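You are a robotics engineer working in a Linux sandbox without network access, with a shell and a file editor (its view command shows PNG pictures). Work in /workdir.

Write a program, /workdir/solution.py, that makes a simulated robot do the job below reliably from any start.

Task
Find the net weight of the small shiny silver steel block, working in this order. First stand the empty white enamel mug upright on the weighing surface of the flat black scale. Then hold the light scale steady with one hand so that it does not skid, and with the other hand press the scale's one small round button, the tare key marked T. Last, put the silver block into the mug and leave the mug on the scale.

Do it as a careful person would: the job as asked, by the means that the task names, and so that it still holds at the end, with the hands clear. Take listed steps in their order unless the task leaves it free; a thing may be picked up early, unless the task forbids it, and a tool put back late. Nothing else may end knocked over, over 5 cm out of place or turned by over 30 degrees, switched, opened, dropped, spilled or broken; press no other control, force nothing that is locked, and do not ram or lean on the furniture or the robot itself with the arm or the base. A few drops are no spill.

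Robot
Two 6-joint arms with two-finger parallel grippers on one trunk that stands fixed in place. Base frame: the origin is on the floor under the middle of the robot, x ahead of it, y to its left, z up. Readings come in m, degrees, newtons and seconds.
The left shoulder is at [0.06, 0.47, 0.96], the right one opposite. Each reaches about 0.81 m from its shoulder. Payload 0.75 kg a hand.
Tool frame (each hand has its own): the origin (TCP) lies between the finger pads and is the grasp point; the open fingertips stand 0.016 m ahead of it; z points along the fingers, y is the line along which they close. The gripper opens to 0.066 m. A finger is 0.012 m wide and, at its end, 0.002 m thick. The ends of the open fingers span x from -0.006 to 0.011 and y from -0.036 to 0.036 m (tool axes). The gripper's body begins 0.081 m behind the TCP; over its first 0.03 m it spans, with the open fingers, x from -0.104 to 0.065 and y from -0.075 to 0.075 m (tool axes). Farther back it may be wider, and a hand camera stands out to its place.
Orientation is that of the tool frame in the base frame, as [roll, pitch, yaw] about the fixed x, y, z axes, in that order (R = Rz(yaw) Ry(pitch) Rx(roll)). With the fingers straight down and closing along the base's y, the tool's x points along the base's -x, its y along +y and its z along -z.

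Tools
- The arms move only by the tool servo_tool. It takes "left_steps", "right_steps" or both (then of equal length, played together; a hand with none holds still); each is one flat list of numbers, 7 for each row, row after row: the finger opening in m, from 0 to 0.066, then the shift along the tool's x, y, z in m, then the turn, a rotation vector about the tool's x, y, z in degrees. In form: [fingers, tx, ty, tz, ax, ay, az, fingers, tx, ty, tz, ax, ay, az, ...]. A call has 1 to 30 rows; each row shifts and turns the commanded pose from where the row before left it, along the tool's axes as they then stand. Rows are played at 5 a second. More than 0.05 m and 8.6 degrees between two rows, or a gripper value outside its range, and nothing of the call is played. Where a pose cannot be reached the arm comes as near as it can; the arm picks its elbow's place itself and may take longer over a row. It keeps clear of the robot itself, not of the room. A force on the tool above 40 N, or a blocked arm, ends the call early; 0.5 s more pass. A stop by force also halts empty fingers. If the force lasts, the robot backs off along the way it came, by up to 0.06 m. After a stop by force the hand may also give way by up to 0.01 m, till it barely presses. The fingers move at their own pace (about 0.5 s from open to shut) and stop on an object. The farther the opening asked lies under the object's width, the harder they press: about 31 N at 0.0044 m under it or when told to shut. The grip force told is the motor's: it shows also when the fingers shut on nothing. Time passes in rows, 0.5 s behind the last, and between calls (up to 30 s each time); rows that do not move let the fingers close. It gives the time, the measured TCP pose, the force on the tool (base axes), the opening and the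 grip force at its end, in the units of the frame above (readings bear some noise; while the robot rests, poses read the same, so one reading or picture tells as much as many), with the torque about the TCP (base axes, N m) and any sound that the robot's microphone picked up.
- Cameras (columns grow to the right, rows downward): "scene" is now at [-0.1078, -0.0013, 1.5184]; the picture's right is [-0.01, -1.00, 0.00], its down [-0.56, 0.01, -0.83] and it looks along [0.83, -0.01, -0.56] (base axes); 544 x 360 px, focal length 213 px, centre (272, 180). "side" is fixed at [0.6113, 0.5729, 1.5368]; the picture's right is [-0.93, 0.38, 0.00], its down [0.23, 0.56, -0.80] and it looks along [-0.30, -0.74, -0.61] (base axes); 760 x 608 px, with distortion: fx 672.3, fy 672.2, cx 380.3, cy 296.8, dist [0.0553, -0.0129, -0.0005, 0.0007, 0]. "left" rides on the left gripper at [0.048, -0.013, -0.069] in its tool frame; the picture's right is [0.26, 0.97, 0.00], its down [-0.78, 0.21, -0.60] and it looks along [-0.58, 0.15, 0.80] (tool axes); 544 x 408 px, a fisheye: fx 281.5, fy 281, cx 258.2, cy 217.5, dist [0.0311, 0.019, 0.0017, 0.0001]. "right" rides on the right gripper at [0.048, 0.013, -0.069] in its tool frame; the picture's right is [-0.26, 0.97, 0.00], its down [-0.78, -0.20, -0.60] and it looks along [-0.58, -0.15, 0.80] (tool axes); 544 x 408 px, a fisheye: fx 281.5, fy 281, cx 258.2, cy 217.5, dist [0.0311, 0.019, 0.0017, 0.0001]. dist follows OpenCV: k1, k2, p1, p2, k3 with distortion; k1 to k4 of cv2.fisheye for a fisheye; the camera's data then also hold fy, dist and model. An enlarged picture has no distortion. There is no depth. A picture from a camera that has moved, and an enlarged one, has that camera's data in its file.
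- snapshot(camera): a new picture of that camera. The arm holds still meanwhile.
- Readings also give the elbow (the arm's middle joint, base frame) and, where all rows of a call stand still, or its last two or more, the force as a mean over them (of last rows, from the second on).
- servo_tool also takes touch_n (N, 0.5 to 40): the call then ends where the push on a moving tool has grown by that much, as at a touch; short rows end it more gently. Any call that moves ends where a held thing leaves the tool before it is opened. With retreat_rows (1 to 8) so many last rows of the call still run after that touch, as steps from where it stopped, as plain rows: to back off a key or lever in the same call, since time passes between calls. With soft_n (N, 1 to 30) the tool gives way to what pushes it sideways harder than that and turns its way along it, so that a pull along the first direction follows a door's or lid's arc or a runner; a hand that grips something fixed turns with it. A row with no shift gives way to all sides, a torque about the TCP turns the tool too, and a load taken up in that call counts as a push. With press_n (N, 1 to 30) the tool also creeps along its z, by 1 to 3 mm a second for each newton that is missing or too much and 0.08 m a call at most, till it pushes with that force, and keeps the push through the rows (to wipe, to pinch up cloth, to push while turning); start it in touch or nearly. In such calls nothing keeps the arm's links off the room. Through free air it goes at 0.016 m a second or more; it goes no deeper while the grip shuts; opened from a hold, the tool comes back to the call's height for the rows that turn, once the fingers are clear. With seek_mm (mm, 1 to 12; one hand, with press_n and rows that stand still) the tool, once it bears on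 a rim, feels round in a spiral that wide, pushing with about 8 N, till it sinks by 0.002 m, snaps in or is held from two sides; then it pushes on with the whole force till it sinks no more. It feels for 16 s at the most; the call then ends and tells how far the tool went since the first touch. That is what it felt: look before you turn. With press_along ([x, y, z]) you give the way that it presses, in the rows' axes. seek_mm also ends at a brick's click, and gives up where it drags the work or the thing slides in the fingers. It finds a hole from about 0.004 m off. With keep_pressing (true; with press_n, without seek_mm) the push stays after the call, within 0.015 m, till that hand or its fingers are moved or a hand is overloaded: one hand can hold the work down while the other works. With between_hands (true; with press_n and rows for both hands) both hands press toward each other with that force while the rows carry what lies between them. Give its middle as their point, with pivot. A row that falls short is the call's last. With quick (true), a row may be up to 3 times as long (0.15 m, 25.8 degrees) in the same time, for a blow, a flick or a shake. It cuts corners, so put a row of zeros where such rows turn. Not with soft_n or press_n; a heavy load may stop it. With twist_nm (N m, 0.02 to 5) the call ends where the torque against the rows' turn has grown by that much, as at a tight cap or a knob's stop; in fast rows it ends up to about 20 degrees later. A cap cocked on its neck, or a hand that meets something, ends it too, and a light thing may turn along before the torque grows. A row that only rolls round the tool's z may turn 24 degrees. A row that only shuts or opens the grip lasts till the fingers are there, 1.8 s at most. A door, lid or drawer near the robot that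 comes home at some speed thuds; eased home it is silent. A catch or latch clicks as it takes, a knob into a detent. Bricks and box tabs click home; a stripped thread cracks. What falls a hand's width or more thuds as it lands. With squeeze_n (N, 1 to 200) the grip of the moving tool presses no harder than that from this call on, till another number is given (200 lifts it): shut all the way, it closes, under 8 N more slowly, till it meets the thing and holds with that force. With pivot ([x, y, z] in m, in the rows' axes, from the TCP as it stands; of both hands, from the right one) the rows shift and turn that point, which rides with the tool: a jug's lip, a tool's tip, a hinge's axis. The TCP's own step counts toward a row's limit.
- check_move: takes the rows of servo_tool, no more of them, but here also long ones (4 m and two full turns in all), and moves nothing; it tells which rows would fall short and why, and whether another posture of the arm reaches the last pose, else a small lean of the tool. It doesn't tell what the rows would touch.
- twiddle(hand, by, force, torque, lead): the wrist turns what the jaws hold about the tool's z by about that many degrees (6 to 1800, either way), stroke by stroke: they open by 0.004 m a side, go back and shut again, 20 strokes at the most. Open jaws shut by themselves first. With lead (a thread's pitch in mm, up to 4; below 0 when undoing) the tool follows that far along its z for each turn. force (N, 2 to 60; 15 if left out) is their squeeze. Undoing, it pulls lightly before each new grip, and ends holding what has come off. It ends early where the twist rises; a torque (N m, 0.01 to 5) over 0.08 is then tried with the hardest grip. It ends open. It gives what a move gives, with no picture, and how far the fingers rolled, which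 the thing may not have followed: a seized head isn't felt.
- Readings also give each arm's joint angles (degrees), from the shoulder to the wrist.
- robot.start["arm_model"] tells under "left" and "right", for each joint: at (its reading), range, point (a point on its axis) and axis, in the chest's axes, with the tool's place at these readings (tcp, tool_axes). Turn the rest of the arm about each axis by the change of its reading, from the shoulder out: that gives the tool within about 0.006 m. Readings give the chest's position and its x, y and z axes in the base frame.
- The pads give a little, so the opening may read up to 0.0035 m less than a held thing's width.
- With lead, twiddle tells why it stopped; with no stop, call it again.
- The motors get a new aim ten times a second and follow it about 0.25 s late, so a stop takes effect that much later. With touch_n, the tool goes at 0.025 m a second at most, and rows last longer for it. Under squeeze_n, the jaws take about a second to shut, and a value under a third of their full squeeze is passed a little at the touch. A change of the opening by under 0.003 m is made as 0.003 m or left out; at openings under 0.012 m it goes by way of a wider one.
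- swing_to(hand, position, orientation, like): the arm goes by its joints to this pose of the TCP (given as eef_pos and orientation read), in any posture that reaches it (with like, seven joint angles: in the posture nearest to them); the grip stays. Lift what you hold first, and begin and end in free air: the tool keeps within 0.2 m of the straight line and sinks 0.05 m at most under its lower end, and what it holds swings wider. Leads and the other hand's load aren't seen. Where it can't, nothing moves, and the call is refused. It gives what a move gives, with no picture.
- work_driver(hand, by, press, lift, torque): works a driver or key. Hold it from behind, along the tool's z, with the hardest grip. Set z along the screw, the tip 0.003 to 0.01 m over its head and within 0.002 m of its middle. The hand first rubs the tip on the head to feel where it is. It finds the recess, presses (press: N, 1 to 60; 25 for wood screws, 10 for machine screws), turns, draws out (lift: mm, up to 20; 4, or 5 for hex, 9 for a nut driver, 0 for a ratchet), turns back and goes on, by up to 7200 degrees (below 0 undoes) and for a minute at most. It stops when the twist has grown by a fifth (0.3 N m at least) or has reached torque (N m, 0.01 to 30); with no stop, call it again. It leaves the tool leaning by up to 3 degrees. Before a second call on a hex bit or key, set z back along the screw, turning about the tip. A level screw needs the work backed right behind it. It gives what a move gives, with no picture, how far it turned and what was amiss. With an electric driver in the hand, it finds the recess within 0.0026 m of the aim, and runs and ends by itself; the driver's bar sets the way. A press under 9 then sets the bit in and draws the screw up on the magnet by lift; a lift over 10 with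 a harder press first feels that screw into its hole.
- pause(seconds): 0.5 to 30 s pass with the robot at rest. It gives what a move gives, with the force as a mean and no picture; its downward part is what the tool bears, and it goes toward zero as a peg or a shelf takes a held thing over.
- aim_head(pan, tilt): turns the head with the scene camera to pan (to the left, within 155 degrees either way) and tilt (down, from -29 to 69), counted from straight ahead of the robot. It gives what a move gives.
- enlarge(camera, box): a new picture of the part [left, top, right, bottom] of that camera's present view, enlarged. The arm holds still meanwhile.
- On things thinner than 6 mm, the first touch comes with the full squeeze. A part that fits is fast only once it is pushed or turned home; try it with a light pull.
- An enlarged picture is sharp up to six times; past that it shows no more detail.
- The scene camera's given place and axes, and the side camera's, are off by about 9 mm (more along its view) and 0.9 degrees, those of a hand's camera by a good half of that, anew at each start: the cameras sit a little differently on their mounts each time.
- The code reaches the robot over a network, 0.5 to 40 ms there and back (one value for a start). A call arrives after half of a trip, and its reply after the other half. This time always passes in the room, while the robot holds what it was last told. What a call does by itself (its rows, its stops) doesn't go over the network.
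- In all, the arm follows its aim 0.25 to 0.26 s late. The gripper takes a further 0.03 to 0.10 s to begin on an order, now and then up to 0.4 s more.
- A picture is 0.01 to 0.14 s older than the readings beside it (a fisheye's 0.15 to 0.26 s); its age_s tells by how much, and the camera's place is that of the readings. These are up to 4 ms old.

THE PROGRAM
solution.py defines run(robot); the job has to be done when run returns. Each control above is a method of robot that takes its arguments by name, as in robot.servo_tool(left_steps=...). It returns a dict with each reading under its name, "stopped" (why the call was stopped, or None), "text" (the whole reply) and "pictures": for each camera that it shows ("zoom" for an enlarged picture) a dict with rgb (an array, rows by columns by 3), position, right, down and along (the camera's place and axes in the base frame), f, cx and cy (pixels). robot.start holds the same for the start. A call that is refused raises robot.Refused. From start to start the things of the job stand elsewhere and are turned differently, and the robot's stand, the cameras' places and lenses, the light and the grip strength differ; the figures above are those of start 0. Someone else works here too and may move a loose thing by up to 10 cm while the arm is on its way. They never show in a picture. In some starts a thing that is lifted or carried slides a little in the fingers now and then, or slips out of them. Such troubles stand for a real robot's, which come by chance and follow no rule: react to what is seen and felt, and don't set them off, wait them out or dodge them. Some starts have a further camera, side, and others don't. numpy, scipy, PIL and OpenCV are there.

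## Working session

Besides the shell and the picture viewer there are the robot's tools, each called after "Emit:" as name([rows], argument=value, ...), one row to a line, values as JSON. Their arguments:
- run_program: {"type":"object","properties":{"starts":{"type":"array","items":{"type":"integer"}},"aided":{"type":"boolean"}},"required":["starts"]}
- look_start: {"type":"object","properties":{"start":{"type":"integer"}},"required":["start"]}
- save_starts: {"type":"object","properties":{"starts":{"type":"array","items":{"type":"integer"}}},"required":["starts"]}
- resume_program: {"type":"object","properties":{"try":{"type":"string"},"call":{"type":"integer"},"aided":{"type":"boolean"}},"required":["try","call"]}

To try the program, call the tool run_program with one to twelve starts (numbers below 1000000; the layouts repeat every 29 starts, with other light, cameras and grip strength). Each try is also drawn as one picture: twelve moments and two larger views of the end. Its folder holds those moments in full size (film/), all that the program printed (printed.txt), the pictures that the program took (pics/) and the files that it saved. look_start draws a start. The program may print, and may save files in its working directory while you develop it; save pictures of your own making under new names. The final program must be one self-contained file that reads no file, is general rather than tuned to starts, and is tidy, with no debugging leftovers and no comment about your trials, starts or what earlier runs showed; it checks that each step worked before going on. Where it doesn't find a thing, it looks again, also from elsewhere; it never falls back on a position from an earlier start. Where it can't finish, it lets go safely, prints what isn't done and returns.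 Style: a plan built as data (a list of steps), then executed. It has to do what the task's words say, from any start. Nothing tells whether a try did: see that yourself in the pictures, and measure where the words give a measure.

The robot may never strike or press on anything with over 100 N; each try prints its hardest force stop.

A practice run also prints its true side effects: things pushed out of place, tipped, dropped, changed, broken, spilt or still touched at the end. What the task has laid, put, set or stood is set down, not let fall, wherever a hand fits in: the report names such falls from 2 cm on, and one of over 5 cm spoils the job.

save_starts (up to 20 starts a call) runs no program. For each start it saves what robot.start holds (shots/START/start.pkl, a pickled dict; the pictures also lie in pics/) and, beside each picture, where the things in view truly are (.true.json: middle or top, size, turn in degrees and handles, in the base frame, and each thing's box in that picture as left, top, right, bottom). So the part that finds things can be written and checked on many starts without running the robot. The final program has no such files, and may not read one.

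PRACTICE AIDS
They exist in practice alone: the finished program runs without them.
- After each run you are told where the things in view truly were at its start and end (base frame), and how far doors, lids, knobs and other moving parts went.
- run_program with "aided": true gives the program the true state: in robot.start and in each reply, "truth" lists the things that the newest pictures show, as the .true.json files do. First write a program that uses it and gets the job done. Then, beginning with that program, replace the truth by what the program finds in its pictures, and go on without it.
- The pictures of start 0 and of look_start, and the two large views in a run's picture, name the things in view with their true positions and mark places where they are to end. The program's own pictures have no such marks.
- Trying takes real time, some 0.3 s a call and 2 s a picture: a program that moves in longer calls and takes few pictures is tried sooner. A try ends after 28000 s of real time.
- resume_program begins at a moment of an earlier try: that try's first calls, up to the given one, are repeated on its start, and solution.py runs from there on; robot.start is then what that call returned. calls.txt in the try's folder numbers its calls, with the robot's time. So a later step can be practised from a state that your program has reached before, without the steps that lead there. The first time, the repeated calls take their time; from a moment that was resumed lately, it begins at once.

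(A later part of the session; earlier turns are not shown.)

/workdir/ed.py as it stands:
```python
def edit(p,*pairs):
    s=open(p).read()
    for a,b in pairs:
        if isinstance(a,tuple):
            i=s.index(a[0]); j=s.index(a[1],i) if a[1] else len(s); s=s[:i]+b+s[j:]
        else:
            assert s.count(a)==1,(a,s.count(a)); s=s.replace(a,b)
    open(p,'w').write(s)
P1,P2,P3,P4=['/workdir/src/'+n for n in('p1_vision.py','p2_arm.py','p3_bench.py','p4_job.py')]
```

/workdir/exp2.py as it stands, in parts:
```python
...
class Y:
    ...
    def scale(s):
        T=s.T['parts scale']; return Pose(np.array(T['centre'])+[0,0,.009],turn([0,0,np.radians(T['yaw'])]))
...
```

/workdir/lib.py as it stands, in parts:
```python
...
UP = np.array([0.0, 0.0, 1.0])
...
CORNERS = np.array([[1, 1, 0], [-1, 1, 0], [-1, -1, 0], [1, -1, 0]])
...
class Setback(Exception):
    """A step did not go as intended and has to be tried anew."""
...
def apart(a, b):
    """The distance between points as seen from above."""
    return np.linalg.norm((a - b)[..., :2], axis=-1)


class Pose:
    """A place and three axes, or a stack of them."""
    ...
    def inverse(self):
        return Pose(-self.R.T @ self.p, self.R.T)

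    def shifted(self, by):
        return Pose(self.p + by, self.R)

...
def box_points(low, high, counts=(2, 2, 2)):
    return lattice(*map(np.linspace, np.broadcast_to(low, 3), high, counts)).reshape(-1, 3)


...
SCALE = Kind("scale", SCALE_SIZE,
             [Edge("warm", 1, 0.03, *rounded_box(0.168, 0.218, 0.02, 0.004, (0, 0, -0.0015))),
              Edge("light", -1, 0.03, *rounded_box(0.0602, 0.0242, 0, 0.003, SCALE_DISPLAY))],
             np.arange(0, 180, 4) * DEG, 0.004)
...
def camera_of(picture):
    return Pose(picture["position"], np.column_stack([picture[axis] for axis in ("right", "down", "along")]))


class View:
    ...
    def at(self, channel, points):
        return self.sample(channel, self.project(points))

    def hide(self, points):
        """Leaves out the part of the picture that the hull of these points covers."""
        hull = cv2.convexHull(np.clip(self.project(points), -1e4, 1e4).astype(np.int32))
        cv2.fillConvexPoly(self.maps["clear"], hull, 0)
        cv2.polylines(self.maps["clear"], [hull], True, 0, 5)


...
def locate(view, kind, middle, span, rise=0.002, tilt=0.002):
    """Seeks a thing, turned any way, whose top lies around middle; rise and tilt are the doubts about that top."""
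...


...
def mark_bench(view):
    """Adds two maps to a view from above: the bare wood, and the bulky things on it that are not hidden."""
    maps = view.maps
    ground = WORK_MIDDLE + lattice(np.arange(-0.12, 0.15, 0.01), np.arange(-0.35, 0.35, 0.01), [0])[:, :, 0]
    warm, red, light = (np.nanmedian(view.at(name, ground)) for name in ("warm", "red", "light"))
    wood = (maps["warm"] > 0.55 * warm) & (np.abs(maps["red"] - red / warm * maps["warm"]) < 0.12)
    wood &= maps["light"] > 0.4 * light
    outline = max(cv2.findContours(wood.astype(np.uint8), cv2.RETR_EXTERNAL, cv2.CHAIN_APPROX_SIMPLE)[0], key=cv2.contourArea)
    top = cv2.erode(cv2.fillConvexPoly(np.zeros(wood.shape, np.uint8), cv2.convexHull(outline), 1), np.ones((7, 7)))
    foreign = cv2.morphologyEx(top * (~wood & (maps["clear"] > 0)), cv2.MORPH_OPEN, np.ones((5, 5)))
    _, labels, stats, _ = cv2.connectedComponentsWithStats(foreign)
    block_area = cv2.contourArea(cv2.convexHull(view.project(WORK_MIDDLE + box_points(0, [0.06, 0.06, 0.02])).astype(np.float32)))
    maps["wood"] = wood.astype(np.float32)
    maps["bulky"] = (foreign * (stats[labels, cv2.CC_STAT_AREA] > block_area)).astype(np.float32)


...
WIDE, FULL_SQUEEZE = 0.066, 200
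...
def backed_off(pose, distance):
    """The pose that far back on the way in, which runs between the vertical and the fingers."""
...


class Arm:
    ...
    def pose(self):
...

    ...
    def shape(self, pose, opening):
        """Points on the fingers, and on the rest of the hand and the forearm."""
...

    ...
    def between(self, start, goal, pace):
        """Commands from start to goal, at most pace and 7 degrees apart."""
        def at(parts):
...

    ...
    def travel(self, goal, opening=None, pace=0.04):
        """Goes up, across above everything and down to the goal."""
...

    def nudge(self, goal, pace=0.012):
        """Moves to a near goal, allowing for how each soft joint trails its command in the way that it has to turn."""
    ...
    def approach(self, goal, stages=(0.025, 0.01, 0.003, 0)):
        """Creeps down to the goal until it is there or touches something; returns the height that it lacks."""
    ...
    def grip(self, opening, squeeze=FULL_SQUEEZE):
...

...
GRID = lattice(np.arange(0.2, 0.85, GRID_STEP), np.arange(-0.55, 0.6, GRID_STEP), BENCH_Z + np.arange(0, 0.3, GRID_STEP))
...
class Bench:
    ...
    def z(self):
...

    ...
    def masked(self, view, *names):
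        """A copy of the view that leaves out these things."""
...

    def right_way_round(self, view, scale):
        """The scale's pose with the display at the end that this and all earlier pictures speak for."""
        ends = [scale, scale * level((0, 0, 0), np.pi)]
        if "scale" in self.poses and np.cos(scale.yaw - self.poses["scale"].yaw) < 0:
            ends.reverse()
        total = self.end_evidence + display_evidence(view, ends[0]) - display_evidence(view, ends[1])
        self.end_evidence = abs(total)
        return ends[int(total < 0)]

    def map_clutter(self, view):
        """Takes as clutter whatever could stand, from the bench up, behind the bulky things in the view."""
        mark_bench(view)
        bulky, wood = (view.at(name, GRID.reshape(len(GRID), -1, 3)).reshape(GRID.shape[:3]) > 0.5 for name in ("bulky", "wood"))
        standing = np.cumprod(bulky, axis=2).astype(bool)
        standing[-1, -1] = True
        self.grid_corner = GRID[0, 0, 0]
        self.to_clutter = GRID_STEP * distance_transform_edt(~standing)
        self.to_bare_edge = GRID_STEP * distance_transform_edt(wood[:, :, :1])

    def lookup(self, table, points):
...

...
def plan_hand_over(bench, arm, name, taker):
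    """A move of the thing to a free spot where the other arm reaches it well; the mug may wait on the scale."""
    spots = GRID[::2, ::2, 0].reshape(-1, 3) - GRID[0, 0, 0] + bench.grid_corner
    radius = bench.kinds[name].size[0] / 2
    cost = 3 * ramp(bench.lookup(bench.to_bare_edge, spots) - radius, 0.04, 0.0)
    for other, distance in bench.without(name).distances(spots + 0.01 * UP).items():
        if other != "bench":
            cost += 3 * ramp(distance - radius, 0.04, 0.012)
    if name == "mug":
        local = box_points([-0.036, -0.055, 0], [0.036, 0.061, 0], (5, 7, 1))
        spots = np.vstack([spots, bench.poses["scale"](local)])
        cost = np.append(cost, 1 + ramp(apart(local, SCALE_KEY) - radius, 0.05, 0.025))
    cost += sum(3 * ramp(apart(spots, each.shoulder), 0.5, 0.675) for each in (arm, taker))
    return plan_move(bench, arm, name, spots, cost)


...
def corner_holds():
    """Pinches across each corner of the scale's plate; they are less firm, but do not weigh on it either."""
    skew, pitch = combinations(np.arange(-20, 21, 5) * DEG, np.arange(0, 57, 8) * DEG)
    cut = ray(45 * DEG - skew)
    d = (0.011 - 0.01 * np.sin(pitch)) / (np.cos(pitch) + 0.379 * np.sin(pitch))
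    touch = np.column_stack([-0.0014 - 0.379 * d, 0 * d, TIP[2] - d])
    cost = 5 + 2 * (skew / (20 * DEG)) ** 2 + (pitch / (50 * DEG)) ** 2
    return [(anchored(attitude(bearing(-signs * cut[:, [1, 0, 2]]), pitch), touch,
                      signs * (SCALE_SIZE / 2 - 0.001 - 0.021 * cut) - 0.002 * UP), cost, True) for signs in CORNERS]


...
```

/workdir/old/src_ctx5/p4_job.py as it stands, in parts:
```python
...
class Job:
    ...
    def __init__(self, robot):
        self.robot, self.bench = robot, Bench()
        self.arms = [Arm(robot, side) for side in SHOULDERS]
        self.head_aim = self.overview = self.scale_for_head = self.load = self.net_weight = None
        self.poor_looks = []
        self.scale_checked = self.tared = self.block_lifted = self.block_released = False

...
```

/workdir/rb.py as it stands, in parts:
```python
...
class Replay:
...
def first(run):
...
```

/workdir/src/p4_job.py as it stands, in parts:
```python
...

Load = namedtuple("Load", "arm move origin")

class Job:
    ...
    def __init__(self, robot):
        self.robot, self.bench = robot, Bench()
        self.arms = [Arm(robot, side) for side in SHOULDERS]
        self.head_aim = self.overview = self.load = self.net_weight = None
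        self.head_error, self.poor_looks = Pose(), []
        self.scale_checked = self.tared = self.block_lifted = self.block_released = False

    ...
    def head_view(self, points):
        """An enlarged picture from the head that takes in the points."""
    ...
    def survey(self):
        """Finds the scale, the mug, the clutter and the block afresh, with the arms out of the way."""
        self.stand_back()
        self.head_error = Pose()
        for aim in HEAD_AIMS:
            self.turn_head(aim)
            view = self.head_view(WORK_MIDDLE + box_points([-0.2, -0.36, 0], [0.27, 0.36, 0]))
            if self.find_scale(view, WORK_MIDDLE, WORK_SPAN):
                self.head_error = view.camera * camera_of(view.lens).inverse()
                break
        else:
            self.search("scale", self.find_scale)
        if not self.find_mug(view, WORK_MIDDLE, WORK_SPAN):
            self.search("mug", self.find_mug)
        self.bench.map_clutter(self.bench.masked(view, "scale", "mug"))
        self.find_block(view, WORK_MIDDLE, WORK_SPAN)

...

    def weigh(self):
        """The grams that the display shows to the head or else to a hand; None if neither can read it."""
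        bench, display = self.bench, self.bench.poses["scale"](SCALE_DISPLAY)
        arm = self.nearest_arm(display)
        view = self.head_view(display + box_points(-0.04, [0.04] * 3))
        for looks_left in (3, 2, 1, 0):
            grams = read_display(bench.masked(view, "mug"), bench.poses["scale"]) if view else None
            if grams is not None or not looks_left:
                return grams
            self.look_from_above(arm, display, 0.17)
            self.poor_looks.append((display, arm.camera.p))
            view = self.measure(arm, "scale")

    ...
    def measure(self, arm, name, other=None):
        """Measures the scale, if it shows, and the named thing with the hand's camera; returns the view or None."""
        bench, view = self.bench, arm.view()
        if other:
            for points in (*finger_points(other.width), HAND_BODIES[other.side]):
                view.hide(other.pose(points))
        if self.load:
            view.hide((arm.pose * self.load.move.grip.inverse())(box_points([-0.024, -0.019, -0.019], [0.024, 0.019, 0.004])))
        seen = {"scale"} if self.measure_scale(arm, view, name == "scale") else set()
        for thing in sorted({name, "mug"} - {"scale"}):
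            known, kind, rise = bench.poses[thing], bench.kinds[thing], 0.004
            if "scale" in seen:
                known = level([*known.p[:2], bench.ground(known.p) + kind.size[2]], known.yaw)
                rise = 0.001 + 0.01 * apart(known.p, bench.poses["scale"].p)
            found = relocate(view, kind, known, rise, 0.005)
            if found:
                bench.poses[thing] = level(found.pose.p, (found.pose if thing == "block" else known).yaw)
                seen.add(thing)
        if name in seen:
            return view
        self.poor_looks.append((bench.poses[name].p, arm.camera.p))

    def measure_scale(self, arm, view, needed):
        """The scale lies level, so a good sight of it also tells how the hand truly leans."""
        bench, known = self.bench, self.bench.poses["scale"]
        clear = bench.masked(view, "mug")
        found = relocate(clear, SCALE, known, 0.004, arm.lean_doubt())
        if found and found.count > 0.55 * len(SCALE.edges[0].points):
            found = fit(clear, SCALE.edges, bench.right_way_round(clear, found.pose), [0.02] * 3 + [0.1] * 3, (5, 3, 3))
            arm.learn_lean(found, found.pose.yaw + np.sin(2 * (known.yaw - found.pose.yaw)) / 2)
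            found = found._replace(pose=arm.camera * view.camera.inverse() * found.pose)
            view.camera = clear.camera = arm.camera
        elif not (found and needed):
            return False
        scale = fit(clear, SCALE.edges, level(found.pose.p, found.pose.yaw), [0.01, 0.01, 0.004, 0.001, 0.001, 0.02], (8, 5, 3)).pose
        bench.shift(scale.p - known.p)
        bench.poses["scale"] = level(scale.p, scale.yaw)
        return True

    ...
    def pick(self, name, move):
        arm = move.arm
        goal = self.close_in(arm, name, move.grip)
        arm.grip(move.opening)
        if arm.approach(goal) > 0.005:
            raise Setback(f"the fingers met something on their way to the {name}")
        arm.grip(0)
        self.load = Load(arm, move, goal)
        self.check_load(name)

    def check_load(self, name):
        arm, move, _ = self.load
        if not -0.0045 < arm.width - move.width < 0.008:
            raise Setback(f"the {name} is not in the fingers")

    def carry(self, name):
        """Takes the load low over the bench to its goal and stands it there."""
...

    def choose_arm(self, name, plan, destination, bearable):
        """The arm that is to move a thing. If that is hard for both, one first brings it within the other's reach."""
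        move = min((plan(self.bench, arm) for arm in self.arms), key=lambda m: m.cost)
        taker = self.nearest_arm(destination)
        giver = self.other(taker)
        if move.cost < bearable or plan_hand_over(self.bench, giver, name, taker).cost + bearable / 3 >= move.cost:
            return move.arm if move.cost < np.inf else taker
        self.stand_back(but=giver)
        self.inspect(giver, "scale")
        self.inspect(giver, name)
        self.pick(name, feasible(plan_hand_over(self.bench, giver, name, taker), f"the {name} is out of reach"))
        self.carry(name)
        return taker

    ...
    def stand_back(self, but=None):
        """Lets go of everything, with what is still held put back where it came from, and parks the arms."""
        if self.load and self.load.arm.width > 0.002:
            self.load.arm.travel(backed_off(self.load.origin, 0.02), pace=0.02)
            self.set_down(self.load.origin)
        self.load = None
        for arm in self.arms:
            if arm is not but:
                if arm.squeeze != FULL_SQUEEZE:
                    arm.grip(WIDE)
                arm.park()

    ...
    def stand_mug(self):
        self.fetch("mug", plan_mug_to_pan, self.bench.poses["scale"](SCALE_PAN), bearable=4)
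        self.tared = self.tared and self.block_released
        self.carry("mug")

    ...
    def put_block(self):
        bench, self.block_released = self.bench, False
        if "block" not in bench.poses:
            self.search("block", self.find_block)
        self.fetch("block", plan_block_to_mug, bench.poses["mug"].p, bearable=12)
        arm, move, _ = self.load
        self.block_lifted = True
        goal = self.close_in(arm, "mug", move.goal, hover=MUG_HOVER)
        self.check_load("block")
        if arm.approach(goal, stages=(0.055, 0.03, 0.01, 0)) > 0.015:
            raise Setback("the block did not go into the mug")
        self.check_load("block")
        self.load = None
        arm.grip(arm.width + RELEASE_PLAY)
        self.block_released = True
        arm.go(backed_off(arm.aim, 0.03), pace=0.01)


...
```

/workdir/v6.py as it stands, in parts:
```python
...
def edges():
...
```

```bash
cd /workdir && cp -r src old/src_ctx6 && python3 - <<'E'
import pickle,glob,numpy as np
w=[]
for run in sorted(glob.glob('runs/02[23]*')):
    for n,t,k,r in pickle.load(open(run+'/log.pkl','rb')):
        if n=='servo_tool':
            for s in('left','right'):
                if r[s+'_width']<.008: w.append(r[s+'_width'])
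from collections import Counter
print(sorted(Counter(w).items()))
E
./nv runs/023_start70 | sed -n 1,60p
```

```text
[(0.0, 490), (0.0015, 2), (0.0024, 8), (0.0025, 21), (0.0027, 2), (0.0028, 2), (0.003, 5), (0.0032, 9), (0.0034, 6), (0.0036, 13), (0.0037, 20), (0.0038, 20), (0.0039, 7), (0.004, 22), (0.0041, 1), (0.0042, 13), (0.0043, 10), (0.0044, 19), (0.0045, 1), (0.0047, 19), (0.0048, 15), (0.005, 14), (0.0051, 9), (0.0053, 1), (0.0055, 10), (0.0057, 11), (0.0059, 11), (0.006, 1), (0.0071, 1)]
 9 5.3 SURVEY scale [12.2 -8.3 0. ] 0.0 mug [ 11.2 -10. -0.2] 1.0 block [11.1 -7.5 1. ] -1.4 end 0.9
 15 12.9 MEASURE r scale ok scale [-0.3 7.9 2.3] 0.1 mug [-1.2 6.2 2.1] 1.0 block [-1.3 8.8 3.3] -1.4
 21 19.3 MEASURE r mug ok scale [-0.3 7.9 2.3] 0.1 mug [ 2. 1.3 -9. ] 1.0 block [-1.3 8.8 3.3] -1.4
 21 19.3 plan Move 2.5 goal t0 grip t0
 27 26.0 MEASURE r mug ok scale [ 2.4 -0.6 1.2] 1.0 mug [ 1.2 4.7 -3. ] 1.0 block [1.4 0.2 2.2] -1.4
 27 26.0 SETBACK the mug has been moved
 35 32.0 SURVEY scale [12. -8.3 0. ] 0.0 mug [ 11.4 -10.8 -0.2] 1.0 block [10.9 -7.6 1. ] -1.2 end 4.0
 41 40.0 MEASURE r scale ok scale [-3.1 9.4 3. ] 0.5 mug [-3.8 6.9 2.8] 1.0 block [-4.2 10.2 4. ] -1.2
 47 47.0 MEASURE r mug ok scale [-3.1 9.4 3. ] 0.5 mug [ 1.2 2.1 -7.7] 1.0 block [-4.2 10.2 4. ] -1.2
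 47 47.0 plan Move 1.1 goal t0 grip t0
 53 52.0 MEASURE r mug ok scale [-3.1 9.4 3. ] 0.5 mug [ 2.3 3.6 -2.6] 1.0 block [-4.2 10.2 4. ] -1.2
 54 53.5 grip r (0.044,) w 0.044 0.0 
 59 58.8 grip r (0,) w 0.0043 33.0 
 61 61.5 SETBACK the mug is not in the fingers
 69 67.3 SURVEY scale [12.3 -8.3 0. ] -0.0 mug [ 11.4 -11.5 -0.2] -1.0 block [11.2 -7.5 1. ] -1.4 end 6.0
 75 75.2 MEASURE r scale ok scale [-3.2 9.4 3.2] 0.4 mug [-4.1 6.3 3. ] -1.0 block [-4.2 10.3 4.1] -1.4
 81 81.3 MEASURE r mug ok scale [-3.2 9.4 3.2] 0.4 mug [ 1.7 1.6 -7.6] -1.0 block [-4.2 10.3 4.1] -1.4
 81 81.3 plan Move 1.1 goal t0 grip t0
 87 88.9 MEASURE r mug ok scale [-3.2 9.4 3.2] 0.4 mug [ 1.6 4.4 -3.7] -1.0 block [-4.2 10.3 4.1] -1.4
 88 90.5 grip r (0.044,) w 0.044 0.0 
 93 95.7 grip r (0,) w 0.0027 33.4 
104 110.2 grip r ((0.03),) w 0.0305 0.0 
113 123.0 MEASURE l scale ok scale [ 1.3 -0.4 -2.1] -0.3 mug [ 1.2 1.8 -1.3] -2.0 block [ 0.3 0.4 -1.1] -1.4
119 127.9 MEASURE l mug ok scale [ 1.3 -0.4 -2.1] -0.3 mug [ 1.9 -1. -2.8] -2.0 block [ 0.3 0.4 -1.1] -1.4
119 127.9 plan Move 0.9 goal t22 grip t22
125 136.9 MEASURE l mug ok scale [ 1.3 -0.4 -2.1] -0.3 mug [ 4.5 -6.1 -7.3] -2.0 block [ 0.3 0.4 -1.1] -1.4
126 138.6 grip l (0.044,) w 0.044 0.0 
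132 145.4 grip l (0,) w 0.0032 33.0 
141 156.1 grip l ((0.03),) w 0.0302 0.0 
148 162.3 SURVEY scale [12.1 -8.4 0. ] -0.0 mug [14.8 -7.9 0.7] 12.0 block [10.9 -7.6 1. ] -1.1 end 7.6
154 169.3 MEASURE r scale ok scale [-3.1 9.4 2.9] 0.4 mug [-3.7 8.5 1.9] 12.0 block [-4.3 10.2 3.9] -1.1
163 182.4 MEASURE l scale ok scale [-1. -2.2 -8.8] -0.5 mug [-1.7 -1. -8.3] 12.0 block [-2.2 -1.4 -7.8] -1.1
163 182.4 plan Tare 4.4 right False
172 196.8 MEASURE r scale ok scale [-9.4 -0.2 -1.6] 1.0 mug [-10.1 1. -1.1] 12.0 block [-10.6 0.6 -0.6] -1.1
173 198.6 grip r (0,) w 0.0 25.6 
186 212.8 READ press r False miss [ 3. 2.9 -2. ] bear 10.2 F [13.9, 8.0, 9.8] scale [519. 93. 918.]
192 218.5 MEASURE l scale ok scale [ 2.2 2.2 -8.2] -0.3 mug [ 1.5 3.4 -7.7] 12.0 block [ 1. 3. -7.2] -1.1
193 220.4 grip l (0,) w 0.0 25.8 
198 225.7 READ hold False w 0.0 bear 10.2 scale [519. 93. 918.]
199 226.8 !! servo_tool None : click
199 226.8 READ press l True miss [-0.2 -0.8 6.7] bear -4.2 F [8.7, -4.2, 7.8] scale [519. 93. 918.]
201 228.8 READ hold False w 0.0 bear 10.2 scale [519. 93. 918.]
211 242.2 SURVEY scale [12.1 -8.3 0. ] -0.0 mug [14.7 -7.8 0.9] 12.0 block [10.8 -7.6 1. ] -1.2 end 9.8
218 248.6 MEASURE l scale ok scale [ 1.4 -0.9 -0.8] 0.5 mug [ 1.1 0.4 -1. ] 12.0 block [ 0.1 -0.1 0.2] -1.2
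218 248.6 READ weigh 0 scale [519. 93. 918.]
225 255.0 SURVEY scale [12.4 -8.3 0. ] 0.0 mug [15.1 -7.8 0.8] 12.0 block [11. -7.5 1. ] -1.0 end 10.9
231 264.0 MEASURE l scale ok scale [ 2.2 -0.1 -1.4] 0.6 mug [ 1.8 0.4 -1.8] 12.0 block [ 0.8 0.7 -0.4] -1.0
238 269.9 MEASURE l block ok scale [ 2.2 -0.1 -1.4] 0.6 mug [ 1.8 0.4 -1.8] 12.0 block [ 1.1 0.5 -0.7] -0.1
238 269.9 plan Move 2.8 goal t24 grip t39
245 281.1 MEASURE l block ok scale [ 2.2 -0.1 -1.4] 0.6 mug [ 1.8 0.4 -1.8] 12.0 block [-0.2 -0.4 1. ] -0.5
246 282.6 grip l ((0.057999999999999996),) w 0.058 0.1 
251 288.1 grip l (0,) w 0.0293 32.7 
252 290.0 !! servo_tool stopped in row 5 (left hand): the held thing left the tool; the commanded pose is now the measured one 
252 290.0 SETBACK the left arm was stopped: stopped in row 5 (left hand): the held thing left the tool; the commanded pose is now the measur
259 298.4 SURVEY scale [12.2 -8.3 0. ] -0.0 mug [15. -8.1 0.9] 12.0 block [11.3 -7.4 0.9] -2.2 end 10.9
266 305.6 MEASURE l scale ok scale [ 1.5 -1.5 -2.6] 0.2 mug [ 4.3 -1.3 -1.7] 12.0 block [ 0.6 -0.6 -1.7] -2.2
266 305.6 READ weigh 0 scale [519. 93. 918.]
273 319.5 MEASURE l scale ok scale [ 1.8 -0.6 -2.1] 0.5 mug [ 1.6 0.5 -1.2] 12.0 block [ 0.9 0.3 -1.2] -2.2
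280 325.6 MEASURE l block ok scale [ 1.8 -0.6 -2.1] 0.5 mug [ 1.6 0.5 -1.2] 12.0 block [0.7 0.7 0.5] -0.2
280 325.6 plan Move 3.0 goal t24 grip t39
```

```bash
cd /workdir && python3 - <<'E'
from ed import *
edit(P1,
('''    """Adds two maps to a view from above: the bare wood, and the bulky things on it that are not hidden."""''',
 '''    """Adds two maps to a view from above: the bare top and the bulky things on it. What was hidden counts as bare."""'''),
('''    foreign = cv2.morphologyEx(top * (~wood & (maps["clear"] > 0)), cv2.MORPH_OPEN, np.ones((5, 5)))
''','''    bare = wood | ((top > 0) & (maps["clear"] == 0))
    foreign = cv2.morphologyEx(top * ~bare, cv2.MORPH_OPEN, np.ones((5, 5)))
'''),
('''    maps["wood"] = wood.astype(np.float32)
''','''    maps["bare"], maps["clear"] = bare.astype(np.float32), np.ones_like(maps["clear"])
'''))
edit(P3,
('''        bulky, wood = (view.at(name, GRID.reshape(len(GRID), -1, 3)).reshape(GRID.shape[:3]) > 0.5 for name in ("bulky", "wood"))
''','''        cells = GRID.reshape(len(GRID), -1, 3)
        bulky, bare = (view.at(name, cells).reshape(GRID.shape[:3]) > 0.5 for name in ("bulky", "bare"))
'''),
('distance_transform_edt(wood[:, :, :1])','distance_transform_edt(bare[:, :, :1])'),
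('''    def right_way_round(self''','''    def hide_overhang(self, view):
        """Leaves out the parts of the scale's outline that have no bare top beside them."""
        outline = SCALE.edges[0]
        beside = self.poses["scale"](outline.points + 0.008 * outline.outward)
        for point in beside[self.lookup(self.to_bare_edge, beside) == 0]:
            view.hide(point + 0.015 * CORNERS)

    def right_way_round(self'''),
('0.5, 0.675)','0.5, 0.7)'),
('0.021 * cut','0.0235 * cut'))
edit(P4,
('Load = namedtuple("Load", "arm move origin")','Load = namedtuple("Load", "name arm move origin")'),
('''        self.head_aim = self.overview = self.load = self.net_weight = None
''','''        self.head_aim = self.overview = self.scale_for_head = self.load = self.net_weight = None
'''),
('''        self.head_error = Pose()
        for aim''','''        self.head_error, self.scale_for_head = Pose(), None
        for aim'''),
('''                self.head_error = view.camera * camera_of(view.lens).inverse()
''','''                self.head_error = view.camera * camera_of(view.lens).inverse()
                self.scale_for_head = self.bench.poses["scale"].p
'''),
('''    def weigh(self):''','''    def check_scale_stayed(self):
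        """Looks past the arm and its load whether someone has moved the scale since the survey."""
        arm, known = self.load.arm, self.scale_for_head
        if known is not None:
            view = self.head_view(known + 0.2 * CORNERS)
            for points in (*arm.shape(arm.pose, arm.width), self.load_outline()):
                view.hide(points + known - self.bench.poses["scale"].p)
            found = locate(view, SCALE, known, (0.11, 0.11))
            if found and apart(found.pose.p, known) > 0.02:
                raise Setback("the scale has been moved")

    def weigh(self):'''),
('''            view.hide((arm.pose * self.load.move.grip.inverse())(box_points([-0.024, -0.019, -0.019], [0.024, 0.019, 0.004])))
''','''            view.hide(self.load_outline())
'''),
('''        clear = bench.masked(view, "mug")
        found = relocate''','''        clear = bench.masked(view, "mug")
        bench.hide_overhang(clear)
        found = relocate'''),
(('        self.load = Load(arm, move, goal)','    def choose_arm'),'''        self.load = Load(name, arm, move, goal)
        self.check_load()

    def check_load(self):
        name, arm, move, _ = self.load
        if not -0.0045 < arm.width - move.width < 0.008:
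            raise Setback(f"the {name} is not well in the fingers")

    def load_outline(self):
        name, arm, move, _ = self.load
        size = self.bench.kinds[name].size
        corners = box_points(-size / [2, 2, 1] - 0.004, size * [0.5, 0.5, 0] + 0.004)
        return (arm.pose * move.grip.inverse())(corners)

    def low_way(self, start, goal):
        """Stations that take the load from start to above the goal, a little higher than the scale."""
        name, arm, move, _ = self.load
        height = self.bench.z + 0.045 + self.bench.kinds[name].size[2] + move.grip.p[2]
        start, end = (pose.shifted(UP * (height - pose.p[2])) for pose in (start, goal))
        return [start, *arm.between(start, end, 0.02)[::-4][::-1]]

    def deliver(self):
        """Takes the load to its goal and stands it there."""
        name, arm, move, origin = self.load
        goal = self.bench.poses["scale"] * move.goal
        for station in self.low_way(origin, goal):
            arm.nudge(station, pace=0.02)
            self.check_load()
        self.check_scale_stayed()
        self.set_down(goal)
        self.bench.poses[name] = goal * move.grip.inverse()

    def put_back(self):
        """Stands the load where it came from; the mug, which may hang askew, is kept low on the way."""
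        name, arm, _, origin = self.load
        if apart(arm.pose.p, origin.p) > 0.015:
            if name == "mug":
                for station in self.low_way(arm.pose, origin):
                    arm.nudge(station, pace=0.02)
            else:
                arm.travel(backed_off(origin, 0.02), pace=0.02)
        self.set_down(origin)

    def set_down(self, goal):
        _, arm, move, _ = self.load
        arm.approach(goal.shifted(-0.002 * UP))
        self.load = None
        arm.grip(min(move.width + 0.024, WIDE))

'''),
('''        self.carry(name)
        return taker''','''        self.deliver()
        return taker'''),
('''        if self.load and self.load.arm.width > 0.002:
            self.load.arm.travel(backed_off(self.load.origin, 0.02), pace=0.02)
            self.set_down(self.load.origin)
''','''        if self.load and self.load.arm.width > 0.0005:
            self.put_back()
'''),
('self.carry("mug")','self.deliver()'),
('''        arm, move, _ = self.load
        self.block_lifted''','''        _, arm, move, _ = self.load
        self.block_lifted'''),
('''        self.check_load("block")
        if arm.approach''','''        self.check_load()
        if arm.approach'''),
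('''        self.check_load("block")
        self.load = None''','''        self.check_load()
        self.load = None'''))
E
./mk dev && python3 rb.py runs/023_start73; grep -n "check_load\|\.load\b" dev.py
```

```text
1480 lib.py
left 0 [] direct inf
right 171 [0.55 0.55 0.55 0.55 0.55] direct inf
relay 3.497612060561016
0.25                                                                                 
0.27                                                                                 
0.29                                                                                 
0.31                                                                                 
0.33                                                                                 
0.35                                                                                 
0.37                                                                                 
0.39               , ,,,,,,,,,,,,,,,,,,,,,,,,,,,,,,,,,,,,,,,,,,,,,,,,,,,,,,,,,,,,,,, 
0.41 ,,,,,,,,,,,,,,,,,,,,,,,,,,,,,,,,,,,,,,,,,,,,,,,,,,,,,,,,,,,,,,,,,,,,,,,,,,,,,,,,
0.43 ,,,,,,,,,,,,,,,,,..........................,,,..............................,,,,
0.45 ,.......................................,,,,,,,,,...........................,,,,
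0.47 .......................................,,,,, ,,,,,.........................,,,, 
0.49 ......................................,,,,    ,,,,,.........................,,,,
0.51 .......................................,,,,   ,,,,,...........................,,
0.53 ........................................,,,,,,,,,,.............................,
0.55 .........................................,,,,,,,..............................,,
0.57 ....................................................................,,,,,,,,,,,,
0.59 ...............................................................,,,,,,,,,,,,,,,,,
0.61 ....,,,,,,,,,,................................................,,,,,,,, ####  ,##
0.63 ..,,,,,,,,,,,,,,..............................................,,,,, ,,, ,#######
0.65 .,,,,        ,,,,..............................,,,,,,,.........,,,,,,,,#########
0.67 ..,,,,,,,,,,,,,,..............................,,,,,,,,,...........,,,,,#########
0.69 ....,,,,,,,,,,................................,,,,,,,,,..........,,,,  #########
```

```bash
cd /workdir && cat > oh.py <<'E'
import sys,glob; from rb import *
from multiprocessing import Pool
def f(run):
    try: j=first(run)
    except Exception as e: return run,repr(e)
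    b=j.bench; o=SCALE.edges[0]; bes=b.poses['scale'](o.points+.008*o.outward); z=b.lookup(b.to_bare_edge,bes)==0
    return run,int(run.split('start')[1])%29,z.sum(),len(z),bes[z].min(0).round(2) if z.any() else '',bes[z].max(0).round(2) if z.any() else ''
with Pool(4) as p:
    for r in p.map(f,sorted(glob.glob('runs/02[123]*'))): print(*r)
E
python3 oh.py; nproc
```

```text
runs/021_start20 20 0 180  
runs/021_start23 23 0 180  
runs/021_start30 1 0 180  
runs/021_start34 5 0 180  
runs/021_start39 10 0 180  
runs/021_start47 18 0 180  
runs/022_start39 10 0 180  
runs/022_start57 28 0 180  
runs/022_start58 0 0 180  
runs/022_start60 2 0 180  
runs/022_start61 3 0 180  
runs/022_start62 4 0 180  
runs/022_start64 6 0 180  
runs/022_start65 7 0 180  
runs/023_start66 8 0 180  
runs/023_start69 11 0 180  
runs/023_start70 12 0 180  
runs/023_start71 13 41 180 [0.27 0.01 0.92] [0.29 0.18 0.92]
runs/023_start72 14 0 180  
runs/023_start73 15 0 180  
runs/023_start74 16 0 180  
runs/023_start75 17 0 180  
runs/023_start77 19 0 180  
runs/023_start79 21 0 180  
2
```

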